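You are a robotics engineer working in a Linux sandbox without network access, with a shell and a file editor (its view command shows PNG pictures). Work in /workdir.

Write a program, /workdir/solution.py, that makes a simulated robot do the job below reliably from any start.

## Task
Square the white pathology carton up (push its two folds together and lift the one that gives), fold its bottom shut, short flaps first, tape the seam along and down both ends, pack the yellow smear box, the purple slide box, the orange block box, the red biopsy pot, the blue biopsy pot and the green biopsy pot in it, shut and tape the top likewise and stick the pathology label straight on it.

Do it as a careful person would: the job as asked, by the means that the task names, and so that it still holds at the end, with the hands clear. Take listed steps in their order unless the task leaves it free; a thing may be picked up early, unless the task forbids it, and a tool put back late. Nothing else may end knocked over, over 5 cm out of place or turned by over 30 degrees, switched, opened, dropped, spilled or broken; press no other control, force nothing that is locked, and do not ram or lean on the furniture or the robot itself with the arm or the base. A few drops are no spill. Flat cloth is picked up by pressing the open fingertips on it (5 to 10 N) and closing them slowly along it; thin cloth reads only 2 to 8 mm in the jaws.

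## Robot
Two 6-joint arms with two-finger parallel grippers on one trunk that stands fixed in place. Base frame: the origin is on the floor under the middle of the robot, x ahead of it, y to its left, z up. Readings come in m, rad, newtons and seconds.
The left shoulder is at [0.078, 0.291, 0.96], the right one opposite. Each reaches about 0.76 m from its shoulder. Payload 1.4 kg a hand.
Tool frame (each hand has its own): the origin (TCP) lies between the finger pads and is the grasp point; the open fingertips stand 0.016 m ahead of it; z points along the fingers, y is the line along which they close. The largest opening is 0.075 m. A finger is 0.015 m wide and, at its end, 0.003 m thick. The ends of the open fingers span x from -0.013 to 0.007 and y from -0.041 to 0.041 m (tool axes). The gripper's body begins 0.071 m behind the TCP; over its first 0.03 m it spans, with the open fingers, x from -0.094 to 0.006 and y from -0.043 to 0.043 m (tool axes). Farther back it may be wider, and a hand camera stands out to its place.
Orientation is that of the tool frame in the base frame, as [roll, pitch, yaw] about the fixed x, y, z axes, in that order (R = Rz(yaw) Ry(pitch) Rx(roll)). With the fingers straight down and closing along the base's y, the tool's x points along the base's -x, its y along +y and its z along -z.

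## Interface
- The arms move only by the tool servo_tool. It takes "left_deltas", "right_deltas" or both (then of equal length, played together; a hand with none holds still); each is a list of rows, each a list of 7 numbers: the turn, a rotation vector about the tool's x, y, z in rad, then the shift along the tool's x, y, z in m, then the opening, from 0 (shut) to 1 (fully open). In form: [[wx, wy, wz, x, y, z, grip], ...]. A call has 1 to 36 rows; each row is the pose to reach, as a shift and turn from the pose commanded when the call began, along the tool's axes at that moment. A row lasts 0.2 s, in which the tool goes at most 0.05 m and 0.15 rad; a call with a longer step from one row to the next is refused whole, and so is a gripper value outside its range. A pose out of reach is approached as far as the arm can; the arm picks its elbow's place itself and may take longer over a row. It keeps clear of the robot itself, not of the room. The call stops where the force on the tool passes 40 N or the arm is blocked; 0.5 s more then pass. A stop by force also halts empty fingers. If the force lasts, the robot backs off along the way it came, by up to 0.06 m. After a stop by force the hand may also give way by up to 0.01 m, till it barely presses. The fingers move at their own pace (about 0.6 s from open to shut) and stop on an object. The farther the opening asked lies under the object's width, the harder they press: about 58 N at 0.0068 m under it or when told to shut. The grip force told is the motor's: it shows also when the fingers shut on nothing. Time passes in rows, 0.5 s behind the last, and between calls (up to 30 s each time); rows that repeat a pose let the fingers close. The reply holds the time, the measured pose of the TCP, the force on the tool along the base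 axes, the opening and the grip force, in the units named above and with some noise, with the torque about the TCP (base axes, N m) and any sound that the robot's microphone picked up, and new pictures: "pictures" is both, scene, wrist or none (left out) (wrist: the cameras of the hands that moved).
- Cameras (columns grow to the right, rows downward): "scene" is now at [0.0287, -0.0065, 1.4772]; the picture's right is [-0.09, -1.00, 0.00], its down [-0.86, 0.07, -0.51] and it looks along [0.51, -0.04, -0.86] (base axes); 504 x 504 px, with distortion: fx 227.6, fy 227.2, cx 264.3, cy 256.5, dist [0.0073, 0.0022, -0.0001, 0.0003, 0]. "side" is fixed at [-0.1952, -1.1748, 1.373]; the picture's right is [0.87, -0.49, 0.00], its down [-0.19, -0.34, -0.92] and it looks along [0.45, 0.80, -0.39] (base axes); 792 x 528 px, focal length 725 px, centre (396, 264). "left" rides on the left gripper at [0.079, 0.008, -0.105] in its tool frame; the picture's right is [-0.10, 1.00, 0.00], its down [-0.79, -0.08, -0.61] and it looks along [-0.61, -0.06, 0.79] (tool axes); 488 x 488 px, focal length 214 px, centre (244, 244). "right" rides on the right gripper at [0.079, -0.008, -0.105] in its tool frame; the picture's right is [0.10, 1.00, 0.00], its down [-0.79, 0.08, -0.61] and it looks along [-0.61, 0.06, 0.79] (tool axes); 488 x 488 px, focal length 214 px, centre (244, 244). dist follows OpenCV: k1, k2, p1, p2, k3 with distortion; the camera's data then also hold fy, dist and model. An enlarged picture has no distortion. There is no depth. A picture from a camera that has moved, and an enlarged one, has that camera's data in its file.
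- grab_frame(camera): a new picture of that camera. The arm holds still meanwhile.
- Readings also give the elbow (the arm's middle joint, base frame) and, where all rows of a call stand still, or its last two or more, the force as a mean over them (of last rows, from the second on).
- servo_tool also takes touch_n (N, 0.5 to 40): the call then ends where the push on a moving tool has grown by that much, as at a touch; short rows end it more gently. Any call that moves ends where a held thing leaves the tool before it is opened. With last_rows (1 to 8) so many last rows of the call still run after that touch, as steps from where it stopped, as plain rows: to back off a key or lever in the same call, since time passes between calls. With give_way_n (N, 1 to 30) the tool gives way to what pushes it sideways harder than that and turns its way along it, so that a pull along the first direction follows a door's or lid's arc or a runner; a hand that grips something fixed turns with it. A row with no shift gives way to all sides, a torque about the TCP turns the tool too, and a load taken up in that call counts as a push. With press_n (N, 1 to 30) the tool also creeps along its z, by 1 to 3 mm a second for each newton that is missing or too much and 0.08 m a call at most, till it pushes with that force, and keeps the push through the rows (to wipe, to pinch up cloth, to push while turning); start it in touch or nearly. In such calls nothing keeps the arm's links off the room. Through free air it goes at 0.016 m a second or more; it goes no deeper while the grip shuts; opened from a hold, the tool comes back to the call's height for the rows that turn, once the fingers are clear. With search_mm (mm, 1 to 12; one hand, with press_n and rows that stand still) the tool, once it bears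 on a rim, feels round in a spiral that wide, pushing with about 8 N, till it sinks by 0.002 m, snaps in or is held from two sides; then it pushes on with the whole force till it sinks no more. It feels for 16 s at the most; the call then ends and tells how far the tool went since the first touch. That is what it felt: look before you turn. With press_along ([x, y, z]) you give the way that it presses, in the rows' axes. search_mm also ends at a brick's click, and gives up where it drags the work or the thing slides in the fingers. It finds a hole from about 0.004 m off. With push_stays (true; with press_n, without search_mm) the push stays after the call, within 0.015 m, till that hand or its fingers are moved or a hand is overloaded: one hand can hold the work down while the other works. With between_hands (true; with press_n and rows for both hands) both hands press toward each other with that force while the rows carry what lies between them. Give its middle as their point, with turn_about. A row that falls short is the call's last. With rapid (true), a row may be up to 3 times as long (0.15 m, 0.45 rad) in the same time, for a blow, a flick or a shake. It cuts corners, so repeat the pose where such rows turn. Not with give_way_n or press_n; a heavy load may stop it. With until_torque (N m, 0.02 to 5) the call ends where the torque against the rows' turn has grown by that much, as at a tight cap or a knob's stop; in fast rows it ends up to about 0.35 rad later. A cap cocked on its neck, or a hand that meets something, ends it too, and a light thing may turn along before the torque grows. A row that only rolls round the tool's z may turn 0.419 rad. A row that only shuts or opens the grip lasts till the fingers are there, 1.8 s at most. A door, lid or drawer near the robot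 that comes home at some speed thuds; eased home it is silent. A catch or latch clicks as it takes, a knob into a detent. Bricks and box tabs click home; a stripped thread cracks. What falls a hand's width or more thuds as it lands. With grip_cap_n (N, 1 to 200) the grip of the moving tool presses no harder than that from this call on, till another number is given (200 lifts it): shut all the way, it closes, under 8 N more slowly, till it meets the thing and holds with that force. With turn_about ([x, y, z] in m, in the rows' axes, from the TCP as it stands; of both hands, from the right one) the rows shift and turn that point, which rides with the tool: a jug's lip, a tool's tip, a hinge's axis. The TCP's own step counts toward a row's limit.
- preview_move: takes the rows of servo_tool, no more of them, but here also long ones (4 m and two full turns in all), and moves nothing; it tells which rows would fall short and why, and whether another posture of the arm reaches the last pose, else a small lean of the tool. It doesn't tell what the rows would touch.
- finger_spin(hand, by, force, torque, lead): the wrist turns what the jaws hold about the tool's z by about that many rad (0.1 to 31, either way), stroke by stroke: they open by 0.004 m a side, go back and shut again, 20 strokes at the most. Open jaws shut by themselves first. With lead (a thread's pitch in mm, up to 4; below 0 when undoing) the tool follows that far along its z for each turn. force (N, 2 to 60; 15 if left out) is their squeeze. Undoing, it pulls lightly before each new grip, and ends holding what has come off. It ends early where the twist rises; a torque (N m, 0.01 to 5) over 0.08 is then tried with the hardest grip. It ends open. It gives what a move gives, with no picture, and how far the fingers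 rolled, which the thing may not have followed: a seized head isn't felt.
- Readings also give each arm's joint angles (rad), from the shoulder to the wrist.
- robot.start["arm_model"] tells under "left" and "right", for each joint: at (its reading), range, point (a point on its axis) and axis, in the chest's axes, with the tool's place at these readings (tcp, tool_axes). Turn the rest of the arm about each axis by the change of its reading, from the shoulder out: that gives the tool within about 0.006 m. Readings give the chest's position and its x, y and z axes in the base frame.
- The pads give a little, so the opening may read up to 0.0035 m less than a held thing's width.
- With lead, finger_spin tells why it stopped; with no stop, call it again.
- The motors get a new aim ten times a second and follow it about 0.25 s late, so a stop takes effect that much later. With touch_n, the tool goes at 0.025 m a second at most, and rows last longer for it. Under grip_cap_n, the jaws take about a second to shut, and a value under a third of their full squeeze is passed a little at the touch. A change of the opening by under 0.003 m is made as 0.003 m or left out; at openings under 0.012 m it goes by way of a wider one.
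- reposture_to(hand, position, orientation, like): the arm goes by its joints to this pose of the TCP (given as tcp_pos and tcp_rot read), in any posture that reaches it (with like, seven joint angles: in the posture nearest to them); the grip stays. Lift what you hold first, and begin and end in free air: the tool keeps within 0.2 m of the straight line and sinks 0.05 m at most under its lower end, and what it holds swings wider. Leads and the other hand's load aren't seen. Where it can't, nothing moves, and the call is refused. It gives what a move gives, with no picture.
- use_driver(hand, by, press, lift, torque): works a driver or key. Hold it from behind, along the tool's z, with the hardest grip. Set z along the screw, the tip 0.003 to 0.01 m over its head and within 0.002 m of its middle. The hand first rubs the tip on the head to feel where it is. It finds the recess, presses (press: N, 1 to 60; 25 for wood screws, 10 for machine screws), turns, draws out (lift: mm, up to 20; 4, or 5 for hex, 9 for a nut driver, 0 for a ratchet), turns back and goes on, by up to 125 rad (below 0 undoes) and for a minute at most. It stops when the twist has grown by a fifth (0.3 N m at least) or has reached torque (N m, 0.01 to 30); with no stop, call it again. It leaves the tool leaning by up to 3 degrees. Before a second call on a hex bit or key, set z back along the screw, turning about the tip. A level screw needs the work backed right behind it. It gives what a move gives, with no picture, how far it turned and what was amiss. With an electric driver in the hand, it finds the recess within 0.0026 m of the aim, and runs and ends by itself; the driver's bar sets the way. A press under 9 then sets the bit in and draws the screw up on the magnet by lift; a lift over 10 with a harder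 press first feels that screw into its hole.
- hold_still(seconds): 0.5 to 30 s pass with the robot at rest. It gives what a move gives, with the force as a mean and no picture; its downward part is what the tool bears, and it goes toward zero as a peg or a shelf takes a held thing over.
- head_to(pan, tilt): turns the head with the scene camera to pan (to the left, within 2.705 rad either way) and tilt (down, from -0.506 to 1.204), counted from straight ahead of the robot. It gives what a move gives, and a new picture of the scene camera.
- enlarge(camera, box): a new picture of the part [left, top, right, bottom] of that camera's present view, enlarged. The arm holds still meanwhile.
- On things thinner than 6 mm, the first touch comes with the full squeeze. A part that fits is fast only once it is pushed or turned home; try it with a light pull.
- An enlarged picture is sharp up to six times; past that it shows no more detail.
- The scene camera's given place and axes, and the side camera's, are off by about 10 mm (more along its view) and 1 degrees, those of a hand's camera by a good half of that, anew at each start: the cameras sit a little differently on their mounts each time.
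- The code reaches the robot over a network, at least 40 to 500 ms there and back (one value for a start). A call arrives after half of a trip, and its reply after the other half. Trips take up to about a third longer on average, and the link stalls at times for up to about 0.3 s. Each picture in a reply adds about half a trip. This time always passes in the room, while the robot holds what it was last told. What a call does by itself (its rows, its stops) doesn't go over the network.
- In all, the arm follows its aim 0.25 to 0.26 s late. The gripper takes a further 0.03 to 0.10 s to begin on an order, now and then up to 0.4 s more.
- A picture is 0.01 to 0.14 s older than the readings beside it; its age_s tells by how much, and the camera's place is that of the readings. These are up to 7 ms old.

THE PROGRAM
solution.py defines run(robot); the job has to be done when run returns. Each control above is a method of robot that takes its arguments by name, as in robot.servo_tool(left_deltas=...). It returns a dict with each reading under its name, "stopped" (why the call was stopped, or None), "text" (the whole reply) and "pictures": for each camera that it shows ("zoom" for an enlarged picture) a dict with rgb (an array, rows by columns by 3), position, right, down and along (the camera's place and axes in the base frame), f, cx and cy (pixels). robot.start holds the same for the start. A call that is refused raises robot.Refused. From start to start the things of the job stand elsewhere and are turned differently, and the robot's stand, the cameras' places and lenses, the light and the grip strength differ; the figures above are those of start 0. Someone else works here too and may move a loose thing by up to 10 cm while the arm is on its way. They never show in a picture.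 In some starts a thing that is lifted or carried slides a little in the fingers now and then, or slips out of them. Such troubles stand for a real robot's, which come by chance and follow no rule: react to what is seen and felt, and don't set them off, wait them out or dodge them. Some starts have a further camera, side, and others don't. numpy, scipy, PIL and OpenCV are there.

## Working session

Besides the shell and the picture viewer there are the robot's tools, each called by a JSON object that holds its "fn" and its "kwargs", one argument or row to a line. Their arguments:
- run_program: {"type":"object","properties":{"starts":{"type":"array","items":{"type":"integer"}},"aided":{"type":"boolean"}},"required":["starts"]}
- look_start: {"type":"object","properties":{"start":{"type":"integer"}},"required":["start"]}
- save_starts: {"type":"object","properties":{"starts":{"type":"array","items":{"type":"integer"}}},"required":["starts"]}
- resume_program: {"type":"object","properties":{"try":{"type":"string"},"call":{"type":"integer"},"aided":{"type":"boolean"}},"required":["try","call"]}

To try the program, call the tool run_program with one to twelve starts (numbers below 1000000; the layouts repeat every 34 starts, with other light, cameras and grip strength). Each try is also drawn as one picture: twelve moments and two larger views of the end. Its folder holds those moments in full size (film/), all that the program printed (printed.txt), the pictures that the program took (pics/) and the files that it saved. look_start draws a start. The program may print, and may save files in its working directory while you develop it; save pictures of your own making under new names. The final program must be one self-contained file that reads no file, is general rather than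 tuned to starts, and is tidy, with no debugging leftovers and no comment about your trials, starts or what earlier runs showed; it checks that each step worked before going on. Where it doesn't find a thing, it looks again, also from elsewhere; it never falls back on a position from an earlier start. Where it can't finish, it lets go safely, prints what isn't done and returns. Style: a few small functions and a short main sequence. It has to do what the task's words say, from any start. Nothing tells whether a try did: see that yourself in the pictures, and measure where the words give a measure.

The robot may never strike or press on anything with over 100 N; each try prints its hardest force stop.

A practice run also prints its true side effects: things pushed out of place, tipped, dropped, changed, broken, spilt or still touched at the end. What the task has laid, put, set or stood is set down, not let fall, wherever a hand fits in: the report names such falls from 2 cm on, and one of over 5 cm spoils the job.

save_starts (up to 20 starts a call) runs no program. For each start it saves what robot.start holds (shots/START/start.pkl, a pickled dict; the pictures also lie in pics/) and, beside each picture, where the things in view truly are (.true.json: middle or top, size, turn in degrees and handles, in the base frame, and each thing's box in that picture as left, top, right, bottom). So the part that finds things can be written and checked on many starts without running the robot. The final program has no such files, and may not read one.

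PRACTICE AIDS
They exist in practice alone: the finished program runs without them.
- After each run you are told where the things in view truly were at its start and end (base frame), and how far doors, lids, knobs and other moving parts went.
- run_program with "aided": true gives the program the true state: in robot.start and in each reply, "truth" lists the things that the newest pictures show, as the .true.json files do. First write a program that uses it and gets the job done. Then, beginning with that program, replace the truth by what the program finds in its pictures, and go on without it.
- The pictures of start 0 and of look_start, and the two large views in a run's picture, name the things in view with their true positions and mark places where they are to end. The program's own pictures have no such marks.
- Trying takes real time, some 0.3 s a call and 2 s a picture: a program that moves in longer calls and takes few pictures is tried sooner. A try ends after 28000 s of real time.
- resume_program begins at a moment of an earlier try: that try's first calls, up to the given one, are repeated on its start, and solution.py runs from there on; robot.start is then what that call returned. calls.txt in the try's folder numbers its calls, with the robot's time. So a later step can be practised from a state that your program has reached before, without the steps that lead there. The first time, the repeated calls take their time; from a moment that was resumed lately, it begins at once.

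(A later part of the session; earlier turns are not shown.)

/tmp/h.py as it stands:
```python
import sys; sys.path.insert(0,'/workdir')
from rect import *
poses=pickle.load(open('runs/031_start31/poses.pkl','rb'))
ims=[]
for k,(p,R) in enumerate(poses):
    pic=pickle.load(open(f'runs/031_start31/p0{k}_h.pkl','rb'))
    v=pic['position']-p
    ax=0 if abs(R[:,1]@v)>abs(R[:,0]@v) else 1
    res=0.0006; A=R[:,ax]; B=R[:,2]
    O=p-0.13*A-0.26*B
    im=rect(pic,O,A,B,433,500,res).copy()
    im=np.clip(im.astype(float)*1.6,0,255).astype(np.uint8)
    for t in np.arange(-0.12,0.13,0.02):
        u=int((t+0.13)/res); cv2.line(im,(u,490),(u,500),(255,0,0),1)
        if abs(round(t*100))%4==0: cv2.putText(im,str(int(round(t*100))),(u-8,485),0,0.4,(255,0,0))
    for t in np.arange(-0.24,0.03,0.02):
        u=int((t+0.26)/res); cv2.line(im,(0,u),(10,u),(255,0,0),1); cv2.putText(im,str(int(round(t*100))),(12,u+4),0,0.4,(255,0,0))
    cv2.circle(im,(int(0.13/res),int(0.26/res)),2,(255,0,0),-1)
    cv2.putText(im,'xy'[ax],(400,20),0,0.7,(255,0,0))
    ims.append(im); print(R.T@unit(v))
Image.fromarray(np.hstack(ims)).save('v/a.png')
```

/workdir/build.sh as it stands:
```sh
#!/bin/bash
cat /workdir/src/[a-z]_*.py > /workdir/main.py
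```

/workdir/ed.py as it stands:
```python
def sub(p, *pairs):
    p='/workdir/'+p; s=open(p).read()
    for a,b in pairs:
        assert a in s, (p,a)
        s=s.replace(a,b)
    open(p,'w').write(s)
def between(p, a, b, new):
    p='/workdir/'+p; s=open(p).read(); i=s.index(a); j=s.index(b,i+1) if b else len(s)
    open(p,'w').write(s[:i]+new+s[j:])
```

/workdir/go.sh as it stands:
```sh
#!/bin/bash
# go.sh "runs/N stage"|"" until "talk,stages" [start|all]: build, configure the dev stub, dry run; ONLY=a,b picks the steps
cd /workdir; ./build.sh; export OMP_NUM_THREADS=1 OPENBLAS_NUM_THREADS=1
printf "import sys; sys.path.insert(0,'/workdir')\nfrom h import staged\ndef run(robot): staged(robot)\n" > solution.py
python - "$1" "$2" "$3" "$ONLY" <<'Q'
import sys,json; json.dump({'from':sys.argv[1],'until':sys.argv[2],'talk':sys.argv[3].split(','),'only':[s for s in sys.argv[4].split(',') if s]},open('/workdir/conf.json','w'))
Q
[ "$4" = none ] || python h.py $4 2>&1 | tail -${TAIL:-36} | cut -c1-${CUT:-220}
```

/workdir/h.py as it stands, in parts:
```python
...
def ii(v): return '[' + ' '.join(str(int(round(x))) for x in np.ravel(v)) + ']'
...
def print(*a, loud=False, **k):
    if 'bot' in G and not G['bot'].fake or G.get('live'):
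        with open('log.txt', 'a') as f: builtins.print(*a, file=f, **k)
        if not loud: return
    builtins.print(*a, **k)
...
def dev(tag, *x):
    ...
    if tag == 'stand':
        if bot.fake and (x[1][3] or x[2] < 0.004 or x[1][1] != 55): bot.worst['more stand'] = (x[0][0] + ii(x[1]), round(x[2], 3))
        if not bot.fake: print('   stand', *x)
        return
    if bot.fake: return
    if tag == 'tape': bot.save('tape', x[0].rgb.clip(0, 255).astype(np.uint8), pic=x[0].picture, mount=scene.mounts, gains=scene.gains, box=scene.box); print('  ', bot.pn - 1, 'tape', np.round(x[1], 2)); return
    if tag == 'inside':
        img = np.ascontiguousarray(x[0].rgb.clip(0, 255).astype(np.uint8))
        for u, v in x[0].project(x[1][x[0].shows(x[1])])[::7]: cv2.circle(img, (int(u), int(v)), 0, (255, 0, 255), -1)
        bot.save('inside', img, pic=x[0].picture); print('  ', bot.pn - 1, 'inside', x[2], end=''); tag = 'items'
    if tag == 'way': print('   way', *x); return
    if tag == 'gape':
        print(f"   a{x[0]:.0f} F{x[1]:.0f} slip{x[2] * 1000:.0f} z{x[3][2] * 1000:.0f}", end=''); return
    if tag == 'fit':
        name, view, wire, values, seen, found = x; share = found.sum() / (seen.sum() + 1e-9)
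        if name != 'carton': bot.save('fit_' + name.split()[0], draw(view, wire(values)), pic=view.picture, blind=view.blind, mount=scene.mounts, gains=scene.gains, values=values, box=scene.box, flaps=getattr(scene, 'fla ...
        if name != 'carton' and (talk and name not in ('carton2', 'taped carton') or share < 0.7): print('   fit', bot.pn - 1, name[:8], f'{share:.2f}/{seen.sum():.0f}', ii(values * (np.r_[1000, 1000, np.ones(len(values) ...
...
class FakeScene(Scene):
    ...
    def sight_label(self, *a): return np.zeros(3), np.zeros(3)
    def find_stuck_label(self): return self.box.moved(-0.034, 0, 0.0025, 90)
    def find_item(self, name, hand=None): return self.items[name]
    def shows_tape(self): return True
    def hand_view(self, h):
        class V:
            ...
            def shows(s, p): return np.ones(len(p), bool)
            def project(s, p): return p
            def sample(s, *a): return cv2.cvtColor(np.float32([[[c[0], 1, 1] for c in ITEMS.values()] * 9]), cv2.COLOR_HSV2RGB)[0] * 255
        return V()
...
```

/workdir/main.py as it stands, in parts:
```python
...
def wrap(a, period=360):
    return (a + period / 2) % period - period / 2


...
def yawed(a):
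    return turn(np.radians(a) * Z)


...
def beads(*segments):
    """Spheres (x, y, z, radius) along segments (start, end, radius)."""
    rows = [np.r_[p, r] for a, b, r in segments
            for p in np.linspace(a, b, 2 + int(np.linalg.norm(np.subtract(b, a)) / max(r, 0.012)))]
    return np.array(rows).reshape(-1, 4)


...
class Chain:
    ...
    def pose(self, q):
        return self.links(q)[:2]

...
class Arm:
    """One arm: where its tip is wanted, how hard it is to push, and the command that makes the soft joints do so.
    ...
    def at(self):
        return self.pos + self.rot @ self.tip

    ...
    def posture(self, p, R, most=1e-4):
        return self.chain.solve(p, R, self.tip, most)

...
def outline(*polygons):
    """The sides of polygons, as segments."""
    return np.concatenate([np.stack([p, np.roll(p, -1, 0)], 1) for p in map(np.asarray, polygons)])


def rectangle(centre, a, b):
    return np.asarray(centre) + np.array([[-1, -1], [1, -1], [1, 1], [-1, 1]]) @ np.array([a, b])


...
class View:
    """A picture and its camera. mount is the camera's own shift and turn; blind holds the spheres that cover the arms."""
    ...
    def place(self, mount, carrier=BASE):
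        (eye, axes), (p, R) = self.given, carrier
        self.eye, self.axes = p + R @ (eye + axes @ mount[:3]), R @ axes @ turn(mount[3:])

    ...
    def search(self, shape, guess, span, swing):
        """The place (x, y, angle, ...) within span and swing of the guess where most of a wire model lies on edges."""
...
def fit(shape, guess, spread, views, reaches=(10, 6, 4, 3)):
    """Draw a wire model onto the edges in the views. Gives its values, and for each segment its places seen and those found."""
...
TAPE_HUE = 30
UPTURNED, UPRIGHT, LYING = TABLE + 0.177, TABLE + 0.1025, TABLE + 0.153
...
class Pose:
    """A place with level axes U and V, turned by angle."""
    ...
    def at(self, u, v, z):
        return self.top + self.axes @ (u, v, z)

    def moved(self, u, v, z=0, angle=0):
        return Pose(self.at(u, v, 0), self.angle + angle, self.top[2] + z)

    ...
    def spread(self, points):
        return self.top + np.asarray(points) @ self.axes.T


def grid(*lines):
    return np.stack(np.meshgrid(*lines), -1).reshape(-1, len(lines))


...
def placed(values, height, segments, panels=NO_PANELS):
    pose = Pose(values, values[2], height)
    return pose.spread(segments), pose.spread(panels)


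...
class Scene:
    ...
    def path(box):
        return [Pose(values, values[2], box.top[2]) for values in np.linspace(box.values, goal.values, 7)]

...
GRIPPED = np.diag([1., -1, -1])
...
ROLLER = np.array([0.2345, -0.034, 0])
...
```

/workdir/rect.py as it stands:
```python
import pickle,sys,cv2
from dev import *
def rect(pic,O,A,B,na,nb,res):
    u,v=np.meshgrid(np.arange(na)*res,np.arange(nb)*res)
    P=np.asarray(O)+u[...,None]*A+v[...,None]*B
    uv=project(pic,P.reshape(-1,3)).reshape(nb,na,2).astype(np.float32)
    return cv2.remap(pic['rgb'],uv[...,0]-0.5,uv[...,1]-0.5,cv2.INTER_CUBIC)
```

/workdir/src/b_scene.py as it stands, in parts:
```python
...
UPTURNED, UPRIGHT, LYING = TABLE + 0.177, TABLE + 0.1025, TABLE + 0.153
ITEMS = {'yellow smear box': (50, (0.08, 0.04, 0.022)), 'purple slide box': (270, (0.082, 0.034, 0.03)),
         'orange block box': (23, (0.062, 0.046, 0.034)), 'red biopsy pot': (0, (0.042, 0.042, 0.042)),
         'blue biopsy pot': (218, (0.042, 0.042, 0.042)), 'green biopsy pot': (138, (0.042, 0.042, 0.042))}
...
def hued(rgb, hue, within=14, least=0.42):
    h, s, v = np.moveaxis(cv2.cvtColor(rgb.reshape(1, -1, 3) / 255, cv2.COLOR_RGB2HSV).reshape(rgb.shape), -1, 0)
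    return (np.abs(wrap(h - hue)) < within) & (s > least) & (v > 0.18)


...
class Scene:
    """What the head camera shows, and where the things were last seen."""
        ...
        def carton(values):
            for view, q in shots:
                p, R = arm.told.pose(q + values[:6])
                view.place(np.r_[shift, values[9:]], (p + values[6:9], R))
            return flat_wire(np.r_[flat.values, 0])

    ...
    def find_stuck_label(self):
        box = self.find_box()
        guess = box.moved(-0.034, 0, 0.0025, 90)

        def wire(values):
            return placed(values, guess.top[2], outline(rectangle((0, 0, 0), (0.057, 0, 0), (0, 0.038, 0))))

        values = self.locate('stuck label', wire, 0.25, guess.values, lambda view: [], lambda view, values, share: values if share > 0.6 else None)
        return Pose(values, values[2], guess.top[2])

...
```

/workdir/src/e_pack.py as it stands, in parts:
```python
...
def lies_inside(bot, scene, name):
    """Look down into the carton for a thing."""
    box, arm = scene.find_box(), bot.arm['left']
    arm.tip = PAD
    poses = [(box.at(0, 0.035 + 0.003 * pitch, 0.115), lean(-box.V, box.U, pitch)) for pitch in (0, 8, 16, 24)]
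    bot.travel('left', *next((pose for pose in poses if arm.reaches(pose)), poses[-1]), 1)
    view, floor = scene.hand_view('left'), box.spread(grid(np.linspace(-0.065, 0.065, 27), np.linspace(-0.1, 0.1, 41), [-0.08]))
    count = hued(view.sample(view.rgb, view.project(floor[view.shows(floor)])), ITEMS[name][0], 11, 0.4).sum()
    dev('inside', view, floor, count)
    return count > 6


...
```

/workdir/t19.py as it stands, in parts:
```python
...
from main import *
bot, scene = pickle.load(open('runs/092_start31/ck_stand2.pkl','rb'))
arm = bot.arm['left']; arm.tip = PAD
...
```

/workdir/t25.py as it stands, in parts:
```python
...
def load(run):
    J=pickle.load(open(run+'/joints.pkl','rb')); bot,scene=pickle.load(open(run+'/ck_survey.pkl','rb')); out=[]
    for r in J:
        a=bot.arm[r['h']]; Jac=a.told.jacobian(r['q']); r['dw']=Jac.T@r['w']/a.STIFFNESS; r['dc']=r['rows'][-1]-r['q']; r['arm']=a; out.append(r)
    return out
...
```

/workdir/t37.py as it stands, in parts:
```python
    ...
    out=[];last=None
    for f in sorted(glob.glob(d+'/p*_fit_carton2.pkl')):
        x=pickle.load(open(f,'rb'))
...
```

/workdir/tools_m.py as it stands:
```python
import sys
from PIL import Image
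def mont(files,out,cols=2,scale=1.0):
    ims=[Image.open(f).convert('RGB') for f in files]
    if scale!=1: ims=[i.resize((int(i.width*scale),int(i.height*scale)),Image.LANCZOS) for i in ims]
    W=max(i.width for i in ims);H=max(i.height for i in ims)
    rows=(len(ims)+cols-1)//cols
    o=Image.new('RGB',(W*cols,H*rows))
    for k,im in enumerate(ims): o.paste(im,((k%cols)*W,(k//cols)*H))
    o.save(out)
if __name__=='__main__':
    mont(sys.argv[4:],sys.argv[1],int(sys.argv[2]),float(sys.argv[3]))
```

```bash
cd /workdir; cat > t39.py <<'EOF'
import sys,glob,pickle
from h import *
def U(values, z, k):
    rim = outline(rectangle((0, 0, 0), (0.057, 0, 0), (0, 0.038, 0)))
    tape = outline(np.array([(-0.057, -0.018, 0), (-0.057, -0.038, 0), (0.057, -0.038, 0), (0.057, -0.018, 0)]))[:3]
    return placed(values, z, np.vstack([rim]+[tape]*k))
for f in sorted(glob.glob('runs/1[01]?_start*/p*_fit_stuck.pkl')):
    x = pickle.load(open(f,'rb')); pic = x['pic']; box = x['box']
    view = View(dict(pic, rgb=pic['rgb']*x['gains']['scene']), x['mount']['scene'], x['blind'])
    guess = box.moved(-0.034, 0, 0.0025, 90); t = x['truth'].get('pathology label'); out=[]
    for ends in (1,2):
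        wire = lambda v: U(v, guess.top[2], ends)
        values, seen, found = fit(wire, view.search(wire, guess.values, 0.028, 9), [0.01,0.01,4], [view], (7,4,3))
        rel = (np.r_[values[:2],0]-np.r_[box.top[:2],0])@box.axes
        out.append(f"{found.sum()/(seen.sum()+4):.2f} {ii(rel[:2]*1000)} {wrap(values[2]-guess.angle):.1f}")
    pts = Pose(values, values[2], guess.top[2]).spread(grid(np.linspace(-0.05,0.05,41), np.linspace(-0.015,0.03,21),[0]))
    g = view.sample(view.rgb, view.project(pts)).max(-1); dark = (g < 0.6*np.percentile(g,80)).mean()
    tr = ii(((np.array(t['centre'])-box.top)@box.axes)*1000)+f" {wrap(t['yaw']-box.angle,90):.0f}" if t else ''
    print(f[5:-14], ' | '.join(out), f'dark {dark:.2f}', ' T', tr)
EOF
python t39.py 2>&1 > /tmp/o.txt; grep -v -E "start88|start69" /tmp/o.txt | awk 'NR%3==1' | cut -c1-150; grep -E "start88" /tmp/o.txt | awk 'NR%4==1';  grep -E "start69" /tmp/o.txt | awk 'NR%3==1'; grep 111_start77 /tmp/o.txt
```

```text
109_start0/p202 0.97 [-30 -5] 0.1 | 0.97 [-30 -5] 0.1 dark 0.15  T [-31 -4 2] -0
109_start12/p193 0.97 [-34 -2] 0.8 | 0.97 [-34 -2] 0.8 dark 0.16  T [-34 -2 3] 1
109_start19/p203 0.97 [-29 4] 0.7 | 0.97 [-29 4] 0.7 dark 0.18  T [-29 3 2] 1
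109_start2/p211 0.97 [-29 -6] 0.1 | 0.97 [-30 -6] 0.1 dark 0.17  T [-30 -8 3] -0
109_start26/p202 0.97 [-35 -4] -0.4 | 0.97 [-34 -4] -0.5 dark 0.13  T [-35 -5 3] 0
109_start28/p251 0.97 [-33 -3] 0.4 | 0.97 [-33 -3] 0.3 dark 0.15  T [-33 -3 2] 1
110_start39/p209 0.97 [-35 0] 0.9 | 0.97 [-35 0] 0.9 dark 0.16  T [-35 -1 2] 0
110_start49/p199 0.97 [-35 5] 0.5 | 0.97 [-35 5] 0.5 dark 0.13  T [-37 6 3] 0
110_start54/p228 0.97 [-30 -2] 0.0 | 0.97 [-30 -2] 0.0 dark 0.17  T [-30 -1 2] -0
110_start60/p210 0.97 [-33 -5] 0.5 | 0.97 [-33 -5] 0.5 dark 0.19  T [-32 -5 2] 0
110_start66/p214 0.97 [-39 4] 0.3 | 0.97 [-39 4] 0.3 dark 0.17  T [-39 3 3] 0
111_start71/p208 0.97 [-24 -5] 0.4 | 0.97 [-24 -5] 0.4 dark 0.16  T [-24 -4 2] 0
111_start74/p216 0.97 [-34 -6] -0.8 | 0.97 [-34 -6] -0.8 dark 0.13  T [-35 -4 3] -1
111_start77/p249 0.97 [-32 -4] 0.2 | 0.97 [-32 -4] 0.2 dark 0.13  T [-33 -3 3] 0
111_start91/p203 0.97 [-31 -4] 0.3 | 0.97 [-31 -4] 0.3 dark 0.18  T [-32 -5 2] 0
111_start93/p199 0.97 [-29 -3] 0.2 | 0.97 [-29 -3] 0.2 dark 0.13  T [-30 -2 2] 0
111_start96/p250 0.97 [-33 0] 1.5 | 0.97 [-33 0] 1.5 dark 0.18  T [-34 -2 2] 1
111_start99/p279 0.97 [-31 -4] 0.7 | 0.97 [-31 -4] 0.7 dark 0.16  T [-31 -3 2] 1
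111_start88/p243 0.89 [-35 0] -0.2 | 0.91 [-35 0] -0.2 dark 0.08  T [-36 1 2] -0
111_start88/p249 0.88 [-35 0] -0.2 | 0.91 [-35 0] -0.2 dark 0.08  T [-36 1 2] -0
111_start88/p255 0.89 [-35 0] -0.2 | 0.91 [-35 0] -0.2 dark 0.08  T [-36 1 2] -0
111_start69/p202 0.43 [-14 -2] -0.1 | 0.50 [-14 -2] -0.1 dark 0.00  T [-314 -550 97] -2
111_start69/p206 0.42 [-14 27] -0.1 | 0.49 [-14 27] -0.1 dark 0.00  T [-316 -552 98] -4
111_start69/p211 0.44 [-14 25] -0.1 | 0.51 [-14 25] -0.1 dark 0.00  T [-318 -549 99] -6
111_start69/p215 0.43 [-61 8] -0.2 | 0.50 [-61 8] -0.2 dark 0.00  T [-315 -552 101] -5
111_start77/p249 0.97 [-32 -4] 0.2 | 0.97 [-32 -4] 0.2 dark 0.13  T [-33 -3 3] 0
111_start77/p251 0.94 [-31 -3] 0.2 | 0.95 [-31 -3] 0.2 dark 0.19  T [-32 -3 3] -0
111_start77/p254 0.97 [-32 -3] 0.1 | 0.97 [-32 -3] 0.1 dark 0.12  T [-34 -3 3] 0
```

```bash
cd /workdir; python - <<'EOF'
from ed import *
sub('src/b_scene.py',
 ('''            return placed(values, guess.top[2], outline(rectangle((0, 0, 0), (0.057, 0, 0), (0, 0.038, 0))))
''', '''            whole, on_tape = (outline(rectangle((0, half - 0.038, 0), (0.057, 0, 0), (0, half, 0))) for half in (0.038, 0.01))
            return placed(values, guess.top[2], np.vstack([whole, on_tape[[0, 1, 3]]]))
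'''),
 ("    def find_stuck_label(self):\n", '    def find_stuck_label(self):\n        """The label on the carton. Its edges count twice over the tape, where they are plainest."""\n'),
 ("lambda view: [], lambda view, values, share: values if share > 0.6 else None)", "lambda view: [], lambda view, values, share: values if share > 0.65 else None)"))
EOF
./build.sh; cat > t40.py <<'EOF'
import sys,glob,pickle,os
from h import *
import h
names = dict(zip('yellow purple orange red blue green'.split(), ITEMS))
for d in sorted(glob.glob('runs/1[01]?_start*')):
    fs = sorted(glob.glob(d+'/p*_inside.pkl'))
    if not fs or not os.path.exists(d+'/ck_stand2.pkl'): continue
    try: bot, scene = pickle.load(open(d+'/ck_stand2.pkl','rb'))
    except Exception as e: continue
    out=[]
    for f in fs:
        x = pickle.load(open(f,'rb')); n = int(os.path.basename(f)[1:4])
        c = [g for g in sorted(glob.glob(d+'/p*_fit_carton2.pkl')) if int(os.path.basename(g)[1:4]) < n][-1]
        v = pickle.load(open(c,'rb'))['values']; box = Pose(v, v[2], UPRIGHT)
        for hh,a in bot.arm.items(): a.q = x['q'][hh][0]; a.grip = x['q'][hh][1]/0.075; a.cargo=beads()
        arm = bot.arm['left']; view = Scene.view(scene, x['pic'], 'left', arm.told.pose(arm.q)); view.place(scene.mounts['left'], arm.chain.pose(arm.q))
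        floor = box.spread(grid(np.linspace(-0.069, 0.069, 47), np.linspace(-0.108, 0.108, 73), [-0.085, -0.065]))
        rgb = view.sample(view.rgb, view.project(floor[view.shows(floor)]))
        k = list(names).index(x['stage'])
        cnt = [hued(rgb, ITEMS[nm][0], 11, 0.4).sum() for nm in ITEMS]
        out.append(f"{x['stage'][0]}{cnt[k]}" + (f"({max(cnt[k+1:])})" if max(cnt[k+1:]+[0]) else ''))
    print(d[5:], *out)
EOF
python t40.py
```

```text
109_start0 y519(9) p205(8) o573 r437 b437 g368
109_start12 y539(11) p351(4) o500 r383 b408 g368
109_start19 y558(7) p368(3) o538 r350 b413 g383
109_start2 y536(6) p397(5) o535 r383 b421 g381
109_start26 y529(3) p308 o600 r410 b408 g364
109_start28 y1(4) y0(8) y1(6) y542(8) p275(2) o525 r371 b399 g365
109_start33 y500(8) p0(10)
109_start5 y559(4) p0(4)
109_start9 y533(16) p0(11)
110_start39 y520(4) p265(3) o538 r415 b397 g361
110_start49 y577(15) p375(13) o600 r395 b415 g381
110_start54 y560(9) p266(23) o529 r435 b411 g377
110_start59 y563 p294 o542 r386 b392 g351
110_start60 y595(10) p337(9) o578 r399 b415 g392
110_start62 y545(3) p342(3) o502 r322 b403 g0 g0 g0 g0 g0
110_start66 y545(2) p325(5) o561 r423 b390 g367
110_start67 y280(6)
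111_start69 y525(3) p341(2) o492 r393 b406 g395
111_start71 y0(2) y532 p388 o2 o583 r402 b418 g371
111_start74 y476(3) p0(12) p350(7) o496 r390 b397 g379
111_start77 y530(10) p0(9) p276(8) o520 r424 b378 g352
111_start87 y553(17) p328(13) o616 r424 b418 g28 g22 g28 g21 g24 g27
111_start88 y560(14) p329(7) o523 r417 b395 g387
111_start89 y0(20) y0(21) y0(16) y0(18) y0(15)
111_start91 y313(49) p332(17) o516 r396 b416 g339
111_start93 y522 p290 o538 r459 b383 g348
111_start96 y519(9) p293(6) o557 r336 b397 g369
111_start99 y559(6) p347(3) o536 r386 b410 g365
```

```bash
cd /workdir; sed -i 's|out.append(f"{x\[.stage.\]\[0\]}{cnt\[k\]}".*|worst[k+1:] = np.maximum(worst[k+1:], cnt[k+1:])|; s|^for d in sorted|worst=np.zeros(6)\nfor d in sorted|; s|    print(d\[5:\], \*out)|    print(d[5:], worst)|' t40.py; python t40.py | tail -3; ls runs/110_start62/p*_inside.png | tail -5 | head -1; python tools_m.py /tmp/a.png 3 1 runs/111_start87/p145_inside.png $(ls runs/110_start62/p*_inside.png | tail -5 | head -1) $(ls runs/111_start91/p*_inside.png | head -1)
```

```text
111_start93 [ 0.  0. 49.  0.  0.  0.]
111_start96 [ 0.  0. 49.  0.  0.  0.]
111_start99 [ 0.  0. 49.  0.  0.  0.]
runs/110_start62/p147_inside.png
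```

View /tmp/a.png

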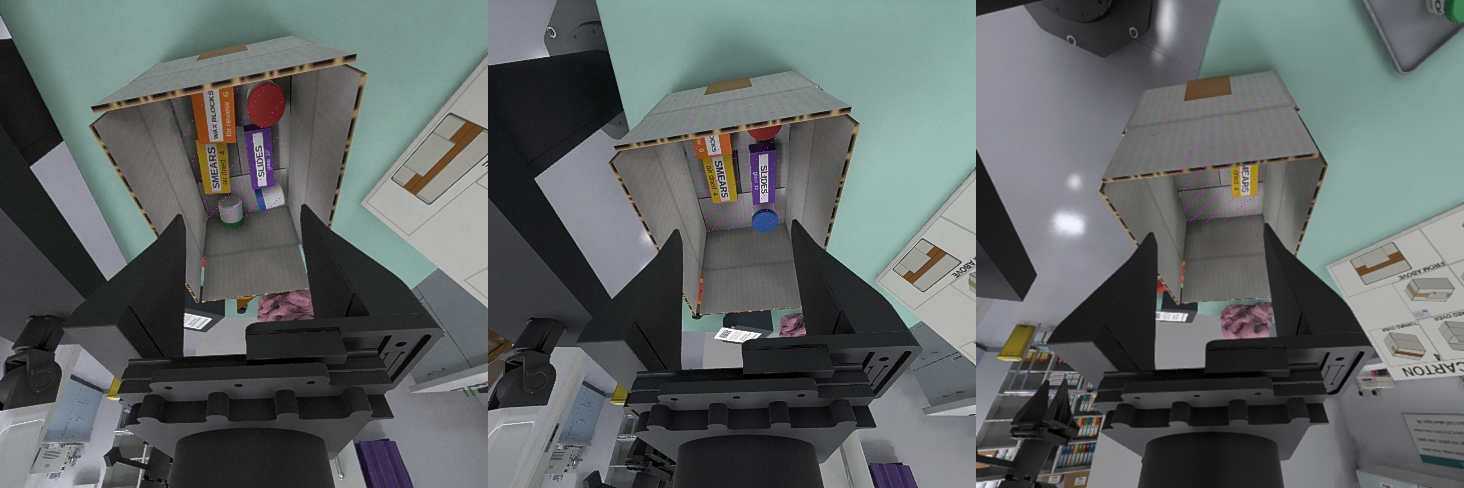

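```bash
cd /workdir; python - <<'EOF'
from ed import *
sub('src/e_pack.py',
 ("box.spread(grid(np.linspace(-0.065, 0.065, 27), np.linspace(-0.1, 0.1, 41), [-0.08]))", "box.spread(grid(np.linspace(-0.069, 0.069, 47), np.linspace(-0.108, 0.108, 73), [-0.085, -0.065]))"),
 ("    return count > 6\n", "    return count > (130 if abs(ITEMS[name][0] - TAPE_HUE) < 12 else 9)\n"),
 ('"""Look down into the carton for a thing."""', '"""Look down into the carton for a thing; one of nearly the tape\'s colour has to show more plainly."""'))
sub('h.py', ("for c in ITEMS.values()] * 9]", "for c in ITEMS.values()] * 190]"), ("[x[0].shows(x[1])])[::7]", "[x[0].shows(x[1])])[::41]"))
EOF
grep -n -E "RETRY|tape \[|steep" runs/111_start77/log.txt | cut -c1-250; grep -n -B3 -A12 "roller has lost" runs/111_start77/log.txt | cut -c1-260; NOROUTE=1 CUT=330 TAIL=40 G=-0.012 S=0 ./go.sh "" rub "all" all
```

```text
25:   RETRY 183 square square_u:1323 lift_fol:1306 <genexpr:1306 gives:1301 stopped in row 3 (left hand): the force on the tool passed i
60:   RETRY 388 shorts fold_sho:1446 plough:1423 approach:1195 call:34 call:317 row 1 steps farther than a row can; nothing moved
73:   RETRY 541 longs fold_lon:1560 the long flaps do not stay down
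84:[1 6 3]rip[-4 5 -33][-1 5 24]rip[-4 32 41]rip[-12 120 25]snap   RETRY 637 tape tape:1853 tape_up:1782 roll_alo:1773 the roller has lost the carton
92:   steep 58
97:   108 tape [0.94 0.86]
122:   RETRY 850 purple pack:1977 take_ite:1925 grip_ite:1902 approach:1199 find_ite:1140 locate:950 guesses:943 park:480 settle:389 a hand is held up
181:   RETRY 1239 longs2 fold_lon:1560 the long flaps do not stay down
194:   steep 58
199:   229 tape [0.94 0.86]
81-   fit 89 close 0.94/165 [391 -413 60 -3] 
82-   fit 90 held 0.83/173 [-2 -1 2 0 19 -6] 
83-   true-model H, C, roller [1 -1 -2] [0 -1 -2] [-1 -1 -2]
84:[1 6 3]rip[-4 5 -33][-1 5 24]rip[-4 32 41]rip[-12 120 25]snap   RETRY 637 tape tape:1853 tape_up:1782 roll_alo:1773 the roller has lost the carton
85-   95 held  bbf=90 bw=91 fbf=90 lbf=90 ltf=-1 lw=89 rbf=90 [0.469, -0.111, 0.866] -29.0 90 l[-17 6 -7] r[0 -4 4]
86-   fit 97 tape gun 0.83/150 [392 -413 61] 
87-   fit 98 close 0.94/157 [392 -413 61 -3] 
88-   fit 99 held 0.80/176 [1 1 3 -3 16 -2] 
89-   true-model H, C, roller [1 -2 2] [0 -2 2] [0 -2 1]
90-[-2 5 8]rip[-5 5 -19][4 6 21]rip[3 6 14][0 4 1][-3 -5 -1]rip[-2 -4 -5][2 -3 -5]rip[2 -5 -6]rip[2 0 -5]rip[2 -3 -5]rip   101 beside  bbf=90 bw=91 fbf=90 lbf=90 lw=89 rbf=90 [0.47, -0.11, 0.866] -29.0 90 l[-6 0 0] r[3 1 0]
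91-[1 3 -6]rip[1 6 -6]rip[4 0 -5]rip[-1 6 -5]rip[-4 1 -4]rip[-4 -1 -4]rip   102 behind  bbf=90 bw=91 fbf=90 lbf=90 lw=89 rbf=90 [0.469, -0.111, 0.866] -29.0 90 l[-4 0 0] r[-1 -5 0]
92-   steep 58
93-[-5 1 -8][-10 -6 4][-3 -14 4]rip[0 -13 -8]rip[-1 -12 -12][-1 -13 -4][1 -12 2][1 -13 2]   103 rolled  bbf=90 bw=91 fbf=90 lbf=90 lw=89 rbf=90 [0.469, -0.111, 0.866] -29.0 90 l[-5 -1 1] r[1 1 2]
94-   104 cut 48  bbf=90 bw=91 fbf=90 lbf=90 lw=89 rbf=90 [0.469, -0.111, 0.866] -29.0 90 l[-6 -2 1] r[3 7 7]
95-   105 cut 40 snap bbf=90 bw=91 fbf=90 lbf=90 lw=89 rbf=90 [0.469, -0.111, 0.866] -29.0 90 l[-6 -2 1] r[2 7 10]
96-   106 taped  bbf=90 bw=91 fbf=90 lbf=90 lw=89 rbf=90 [0.469, -0.111, 0.866] -29.0 90 l[-6 -2 1] r[16 -3 6]
0 | tape dev=5@rtape_up:1793 | tipover dev=9@rclasp:1616
1 | tape dev=5@rtape_up:1793 | tipover dev=9@rclasp:1616 | yellow more yel=11@
2 | tape dev=5@rtape_up:1793 | tipover dev=9@rclasp:1616
3 | tape dev=5@rtape_up:1793 | tipover dev=9@rclasp:1616
4 | tape dev=5@rtape_up:1793 | tipover dev=9@rclasp:1616 | tape2 dev=3@rtape_up:1793
5 | gunturn rest=[30 -39 69]@0.013 | tape dev=5@rtape_up:1793 | tipover dev=9@rclasp:1616
6 | stand more stand=l[1 50 -20 0]@-0.0 | tape dev=5@rtape_up:1793 | tipover dev=9@rclasp:1616
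7 | tape dev=5@rtape_up:1793 | tipover dev=9@rclasp:1616
8 | tape dev=5@rtape_up:1793 | tipover dev=9@rclasp:1616 | tape2 dev=3@rtape_up:1793
9 | tape dev=5@rtape_up:1793 | tipover dev=9@rclasp:1616
10 | tape dev=5@rtape_up:1793 | tipover dev=9@rclasp:1616 | tape2 dev=3@rtape_up:1793
11 | tape dev=3@rtape_up:1793
12 | tape dev=5@rtape_up:1793 | tipover dev=9@rclasp:1616 | tape2 dev=3@rtape_up:1793
13 | tape dev=5@rtape_up:1793 | tipover dev=9@rclasp:1616
14 | tape dev=5@rtape_up:1793 | tipover dev=9@rclasp:1616 | tape2 dev=3@rtape_up:1793
15 | tape dev=5@rtape_up:1793 | tipover dev=9@rclasp:1616 | tape2 dev=3@rtape_up:1793
16 | tape dev=5@rtape_up:1793 | tipover dev=7@rclasp:1616 | tape2 dev=3@rtape_up:1793
17 | tape dev=5@rtape_up:1793 | tipover dev=9@rclasp:1616 | tape2 dev=3@rtape_up:1793
18 | tape dev=5@rtape_up:1793 | tipover dev=9@rclasp:1616 | tape2 dev=3@rtape_up:1793
19 | tape dev=5@rtape_up:1793 | tipover dev=9@rclasp:1616 | stick bend=64@(10, 0.0001)
20 | tape dev=5@rtape_up:1793 | tipover dev=9@rclasp:1616 | stick bend=48@(0, 0.0001)
21 | tape dev=5@rtape_up:1793 | tipover dev=9@rclasp:1616 | tape2 dev=3@rtape_up:1793
22 | tape dev=5@rtape_up:1793 | tipover dev=9@rclasp:1616
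23 | stand more stand=r[-1 55 0 1]@0.007 | longs more way0=7@l[1 -1 48] | tape dev=5@rtape_up:1793 | tipover dev=7@rclasp:1616 | yellow dev=5@lput_item:1964 | purple dev=7@lput_item:1968 | orange dev=5@lput_item:1964 | red dev=5@lput_item:1964 | blue dev=8@lput_item:1974 | green dev=8@lput_item:1974 | tape2 dev=3@rtape_up:1793
24 | tape dev=5@rtape_up:1793 | tipover dev=9@rclasp:1616 | tape2 dev=3@rtape_up:1793
25 | tape dev=5@rtape_up:1793 | tipover dev=9@rclasp:1616 | purple more pur=21@
26 | stand more stand=l[1 55 0 1]@0.002 | tape dev=5@rtape_up:1793 | tipover dev=9@rclasp:1616
27 | tape dev=5@rtape_up:1793 | tipover dev=9@rclasp:1616
28 | tape dev=5@rtape_up:1793 | tipover dev=9@rclasp:1616 | yellow more yel=11@
29 | tape dev=5@rtape_up:1793 | tipover dev=9@rclasp:1616
30 | tape dev=5@rtape_up:1793 | tipover dev=9@rclasp:1616 | tape2 dev=3@rtape_up:1793
31 | tape dev=5@rtape_up:1793 | tipover dev=9@rclasp:1616 | orange more ora=-20@
32 | gunturn rest=[26 -10 -59]@0.009 | tape dev=5@rtape_up:1793 | tipover dev=9@rclasp:1616
33 | gunturn rest=[35 -39 58]@0.012 | tape dev=5@rtape_up:1793 | tipover dev=9@rclasp:1616 | purple more tiltpur=-0.041@ | purple more pur=27@ | tape2 dev=3@rtape_up:1793
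```

```bash
cd /workdir; for d in runs/111_start* runs/110_start*; do grep -A1 "true-model H" $d/log.txt | grep "^\[" | python -c "
import sys,re
for l in sys.stdin: print('$d'[5:], *[' '.join(m) +' |' for m in re.findall(r'\[(-?\d+) (-?\d+) (-?\d+)\]', l)[:7]])
"; done; grep -E "^(62[89]|63[0-8]) " runs/111_start77/trace.txt | cut -c1-200
```

```text
111_start101 -2 9 1 | -1 11 -1 | -1 12 -9 | 1 12 6 | 0 13 2 | -1 -1 4 | 1 -2 3 |
111_start101 0 10 4 | 2 10 7 | 1 10 -1 | 0 10 -4 | 0 11 10 | -1 -1 4 | 2 -3 3 |
111_start101 0 10 14 | 1 10 5 | -1 11 -3 | 1 11 8 | -3 11 3 | -1 -2 4 | 3 -5 3 |
111_start101 0 9 0 | 5 9 6 | 3 9 -3 | -1 9 -8 | 0 9 0 | -5 -1 4 | 1 0 3 |
111_start69 1 2 6 | 2 1 5 | 1 1 -2 | -1 1 -5 | 0 2 1 | -2 -6 -1 | 0 -7 -6 |
111_start69 -2 1 4 | 4 0 7 | 3 0 -2 | 1 0 2 | 0 -1 -8 | -3 -4 -1 | 0 -7 -4 |
111_start71 -2 6 1 | 2 6 9 | 0 6 0 | -1 6 5 | -1 6 0 | -5 -1 3 | -1 -3 2 |
111_start71 -3 4 -6 | 1 4 1 | 0 4 -7 | -3 4 -3 | -3 4 -2 | -1 1 4 | 1 -3 2 |
111_start74 -2 5 -1 | 1 6 12 | 1 6 2 | -2 9 -2 | -3 10 -1 | -3 1 6 | 2 -2 5 |
111_start74 -4 5 -5 | 3 6 4 | 2 5 -5 | 0 5 -3 | -1 6 0 | -5 3 4 | -3 0 3 |
111_start77 1 6 3 | -4 5 -33 | -1 5 24 | -4 32 41 | -12 120 25 |
111_start77 -2 5 8 | -5 5 -19 | 4 6 21 | 3 6 14 | 0 4 1 | -3 -5 -1 | -2 -4 -5 |
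111_start77 0 7 2 | 4 7 0 | 2 7 -4 | -3 7 -2 | -1 7 3 | -3 2 5 | -1 -1 4 |
111_start87 -1 4 -1 | 0 4 14 | -1 5 1 | 0 5 1 | 0 5 5 | -2 -1 3 | 2 -6 2 |
111_start88 -2 6 4 | 1 8 8 | 0 8 -1 | -2 10 -3 | -3 12 2 | -1 0 1 | 2 -2 0 |
111_start88 -2 4 0 | 2 4 -1 | 0 4 -4 | -2 3 -6 | -2 5 2 | -3 1 3 | -1 -2 1 |
111_start89 -2 7 1 | -2 9 9 | -2 10 -1 | 1 10 1 | 1 11 3 | -3 3 3 | 1 -2 2 |
111_start91 -2 5 3 | 4 5 5 | 4 5 -4 | -1 6 -5 | -1 5 -1 | -5 -1 3 | 0 -2 2 |
111_start91 -2 6 0 | 0 6 -8 | 0 6 -2 | 1 6 -4 | -1 6 -6 | -3 3 5 | 1 0 4 |
111_start93 -2 7 -1 | 2 8 8 | 1 8 0 | -2 8 -1 | -3 10 -2 | -2 3 3 | 1 -1 1 |
111_start93 -3 6 -3 | 2 6 -1 | 2 6 -3 | -3 6 -6 | -3 7 2 | -4 5 5 | 0 2 1 |
111_start96 -5 6 -7 | -2 7 10 | -1 8 1 | 0 9 -3 | 1 11 4 | -2 3 2 | 3 -3 1 |
111_start96 -1 4 -3 | 0 4 1 | 0 4 -3 | 1 5 1 | -1 5 -5 | -4 -1 3 | 1 -5 2 |
111_start99 -3 5 1 | 0 6 7 | 1 7 -2 | 0 7 -7 | 0 10 4 | -2 -1 -3 | 2 -3 -4 |
111_start99 -2 5 -4 | 4 6 -1 | 2 6 -6 | -2 6 -3 | -2 5 -6 | -2 1 3 | 0 -2 2 |
110_start39 -2 5 -4 | 2 6 9 | 1 6 -1 | -2 6 -4 | -2 8 0 | -5 3 3 | 1 -4 1 |
110_start39 -3 5 -4 | 2 4 2 | 0 5 -6 | -2 5 -3 | -2 6 2 | -6 2 3 | -1 -1 -1 |
110_start40 -2 2 -2 | 2 3 8 | 0 3 -2 | -1 5 -4 | -2 8 3 | -5 1 -4 | 2 -2 -5 |
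110_start43 -3 9 3 | 3 10 9 | 2 10 -1 | 0 10 -3 | 0 10 -1 | -5 3 3 | -1 1 2 |
110_start49 -1 6 2 | 0 7 8 | -1 8 -2 | -1 9 -1 | -1 10 1 | -2 2 1 | 3 -1 0 |
110_start49 -3 5 -5 | 4 4 5 | 3 4 -5 | -2 5 -5 | -1 5 -2 | -6 3 3 | -1 -1 0 |
110_start54 -2 7 4 | 1 9 9 | 1 9 -1 | -1 9 -2 | -1 8 0 | -3 1 5 | 0 -1 3 |
110_start54 -3 7 2 | 2 9 9 | 2 9 0 | 0 9 4 | -1 9 -1 | -4 3 1 | -1 2 0 |
110_start54 -2 5 -1 | 4 6 4 | 3 5 -4 | -3 5 -4 | -2 6 -3 | -2 -1 2 | 2 -3 1 |
110_start57 1 5 6 | 1 5 0 | 1 4 -9 | 2 5 3 | -2 5 -1 | -4 -4 3 | -1 -6 2 |
110_start59 -2 3 -2 | 4 3 12 | 3 3 2 | -3 3 -4 | -3 5 -1 | -4 -1 6 | 0 -3 5 |
110_start59 -2 4 -2 | 1 4 -1 | 0 4 -3 | -2 4 -5 | -1 4 -2 | -3 2 2 | -1 -1 1 |
110_start60 -2 5 -4 | 2 6 11 | 1 6 2 | -2 7 -4 | -2 8 -2 | -5 2 0 | 1 -1 -3 |
110_start60 -2 6 -8 | 3 7 1 | 2 7 -7 | -1 7 -3 | -3 8 -2 | -6 5 4 | -1 1 3 |
110_start62 -1 7 -1 | 1 8 8 | 0 9 -2 | -1 11 -3 | -2 13 1 | -4 7 2 | 0 -1 0 |
110_start66 -1 3 -1 | 3 3 13 | 1 3 2 | -2 3 -3 | -3 3 -2 | -3 2 2 | 0 -2 0 |
110_start66 -4 5 -5 | 3 4 3 | -1 4 -4 | -1 4 -2 | -1 4 -1 | 1 0 0 | 0 -4 -2 |
110_start67 -1 7 6 | 0 8 5 | -1 8 -4 | 0 9 -2 | 0 9 4 | -5 2 3 | 0 0 1 |
630 tape tape_up:1779 r[638 -123 867]e[-3 1 -3]F[0 0 0]w22 q[-6 122 60 -27 49 42][0 0 0 1 0 0] 
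631 tape tape_up:1780 r[642 -123 870]e[1 0 0]F[0 0 0]w22 q[-6 121 60 -29 49 42][0 0 0 -1 0 0] 
632 tape tape_up:1781 r[622 -114 865]e[4 -3 -2]F[0 0 0]w22 q[-5 105 94 -46 51 41][0 1 -1 0 0 0] 
633 tape roll_alo:1769 r[610 -106 870]e[-8 5 3]F[-6 3 0]w22 q[-3 123 55 -17 43 42][1 2 -4 2 -2 2] rip
634 tape roll_alo:1769 r[609 -110 844]e[-1 -4 -33]F[-6 3 0]w22 q[-3 122 63 -20 44 38][0 4 4 -5 0 -1] 
635 tape roll_alo:1769 r[610 -107 911]e[0 -1 24]F[-6 3 0]w22 q[-3 110 63 -14 46 38][0 -7 3 1 1 -1] rip
636 tape roll_alo:1769 r[586 -98 938]e[-25 9 41]F[-6 3 0]w22 q[-3 110 57 -7 44 48][0 -5 -2 7 -2 8] rip
637 tape roll_alo:1769 r[504 -62 932]e[-83 32 25]F[-6 3 0]w22 q[5 93 94 -13 38 53][5 -8 13 5 -8 15] snap
638 tape withdraw:1224 r[507 -63 959]e[3 -1 -8]F[0 0 0]w22 q[4 95 80 0 38 53][0 2 -1 -1 0 0] 
```

```bash
cd /workdir; cat t38.py; cat > t41.py <<'EOF'
from h import *
st = pickle.load(open('shots/0/start.pkl','rb')); arm = Arm('right', st); arm.tip = GRIPPED @ (ROLLER - [0.05,0,0])
print(arm.chain.low, arm.chain.high)
for top in (UPTURNED, UPRIGHT):
  for x,y,a in ((0.508,-0.025,53),(0.508,-0.035,58),(0.5,-0.035,58),(0.5,-0.025,63),(0.49,-0.025,63),(0.48,-0.025,63)):
    box = Pose((x,y),a,top); out=[]
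    for tilt in (-25,-20,-15,-10):
        R = np.column_stack([-Z,-box.V,-box.U]) @ yawed(tilt) @ GRIPPED.T
        qs = [arm.posture(box.at(0,v,z), R) for v,z in ((-0.155,-0.047),(-0.125,-0.05),(-0.125,0.02))]
        out.append(' '.join('--' if q is None else f'{q[2]*100:.0f}' for q in qs))
    print(top,x,y,a,' | '.join(out))
EOF
python t41.py
```

```text
import os; os.environ['NOROUTE']='1'
from h import *
import h, copy
for ck in ('longs','longs2'):
  for x,y,a in ((0.503,-0.037,53),(0.503,-0.037,57),(0.503,-0.037,61),(0.503,-0.037,65),(0.503,-0.037,69),(0.49,-0.025,61),(0.49,-0.025,65),(0.515,-0.037,61),(0.503,-0.02,61),(0.503,-0.055,61)):
    bot,scene=pickle.load(open(f'runs/111_start71/ck_{ck}.pkl','rb')); robot=Fake(pickle.load(open('shots/3/start.pkl','rb'))); bot.robot=robot; robot.bot=bot; scene.__class__=FakeScene
    G.update(bot=bot,scene=scene); m.Arm.holds=lambda *a:True; bot.dry=True; bot.worst={}; bot.stage='tape'
    m.shift_box=lambda *a,**k:None
    scene.expect_box(Pose((x,y),a,scene.box.top[2]),0,scene.flaps)
    gs=[]
    mv=DevBot.move
    def move(self,paths,**k):
        mv(self,paths,**k)
        if line(2).startswith(('tape_dow','roll_alo')) :
            R,L=self.arm['right'],self.arm['left']; p,rp=R.body(R.wanted); b,rb=L.body(L.wanted); gs.append((np.linalg.norm(p[82:143,None]-b[-13:],axis=2)-rp[82:143,None]-rb[-13:]).min())
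    DevBot.move=move
    try: tape(bot,scene); msg=''
    except Trouble as e: msg=str(e)
    DevBot.move=mv
    print(ck,x,y,a,'elbow',round(min(gs)*1000) if gs else None,*[f'{k}={v[0]}@{v[1]}' for k,v in bot.worst.items() if k[1:]!='gap'],msg)
[-2.583 -1.536  0.035 -1.536  0.035 -2.059] [3.019 2.059 3.054 1.536 3.107 2.059]
0.917 0.508 -0.025 53 87 113 93 | 100 122 103 | 112 131 112 | 123 140 121
0.917 0.508 -0.035 58 -- 88 59 | 68 101 76 | 87 114 91 | 102 125 103
0.917 0.5 -0.035 58 59 97 72 | 80 109 86 | 96 120 99 | 110 131 110
0.917 0.5 -0.025 63 -- 65 -- | -- 85 -- | 65 100 72 | 86 113 89
0.917 0.49 -0.025 63 -- 81 -- | -- 96 68 | 80 110 85 | 97 122 99
0.917 0.48 -0.025 63 -- 93 66 | 75 106 83 | 93 118 96 | 107 129 108
0.8425 0.508 -0.025 53 98 121 114 | 112 132 123 | 124 142 132 | 134 151 141
0.8425 0.508 -0.035 58 63 99 89 | 85 113 102 | 102 125 115 | 116 136 126
0.8425 0.5 -0.035 58 76 107 98 | 95 119 110 | 110 131 121 | 123 142 132
0.8425 0.5 -0.025 63 -- 80 67 | 59 98 86 | 84 112 101 | 102 126 114
0.8425 0.49 -0.025 63 -- 93 82 | 77 108 97 | 96 121 111 | 112 133 123
0.8425 0.48 -0.025 63 70 103 94 | 90 117 107 | 106 129 119 | 120 140 130
```

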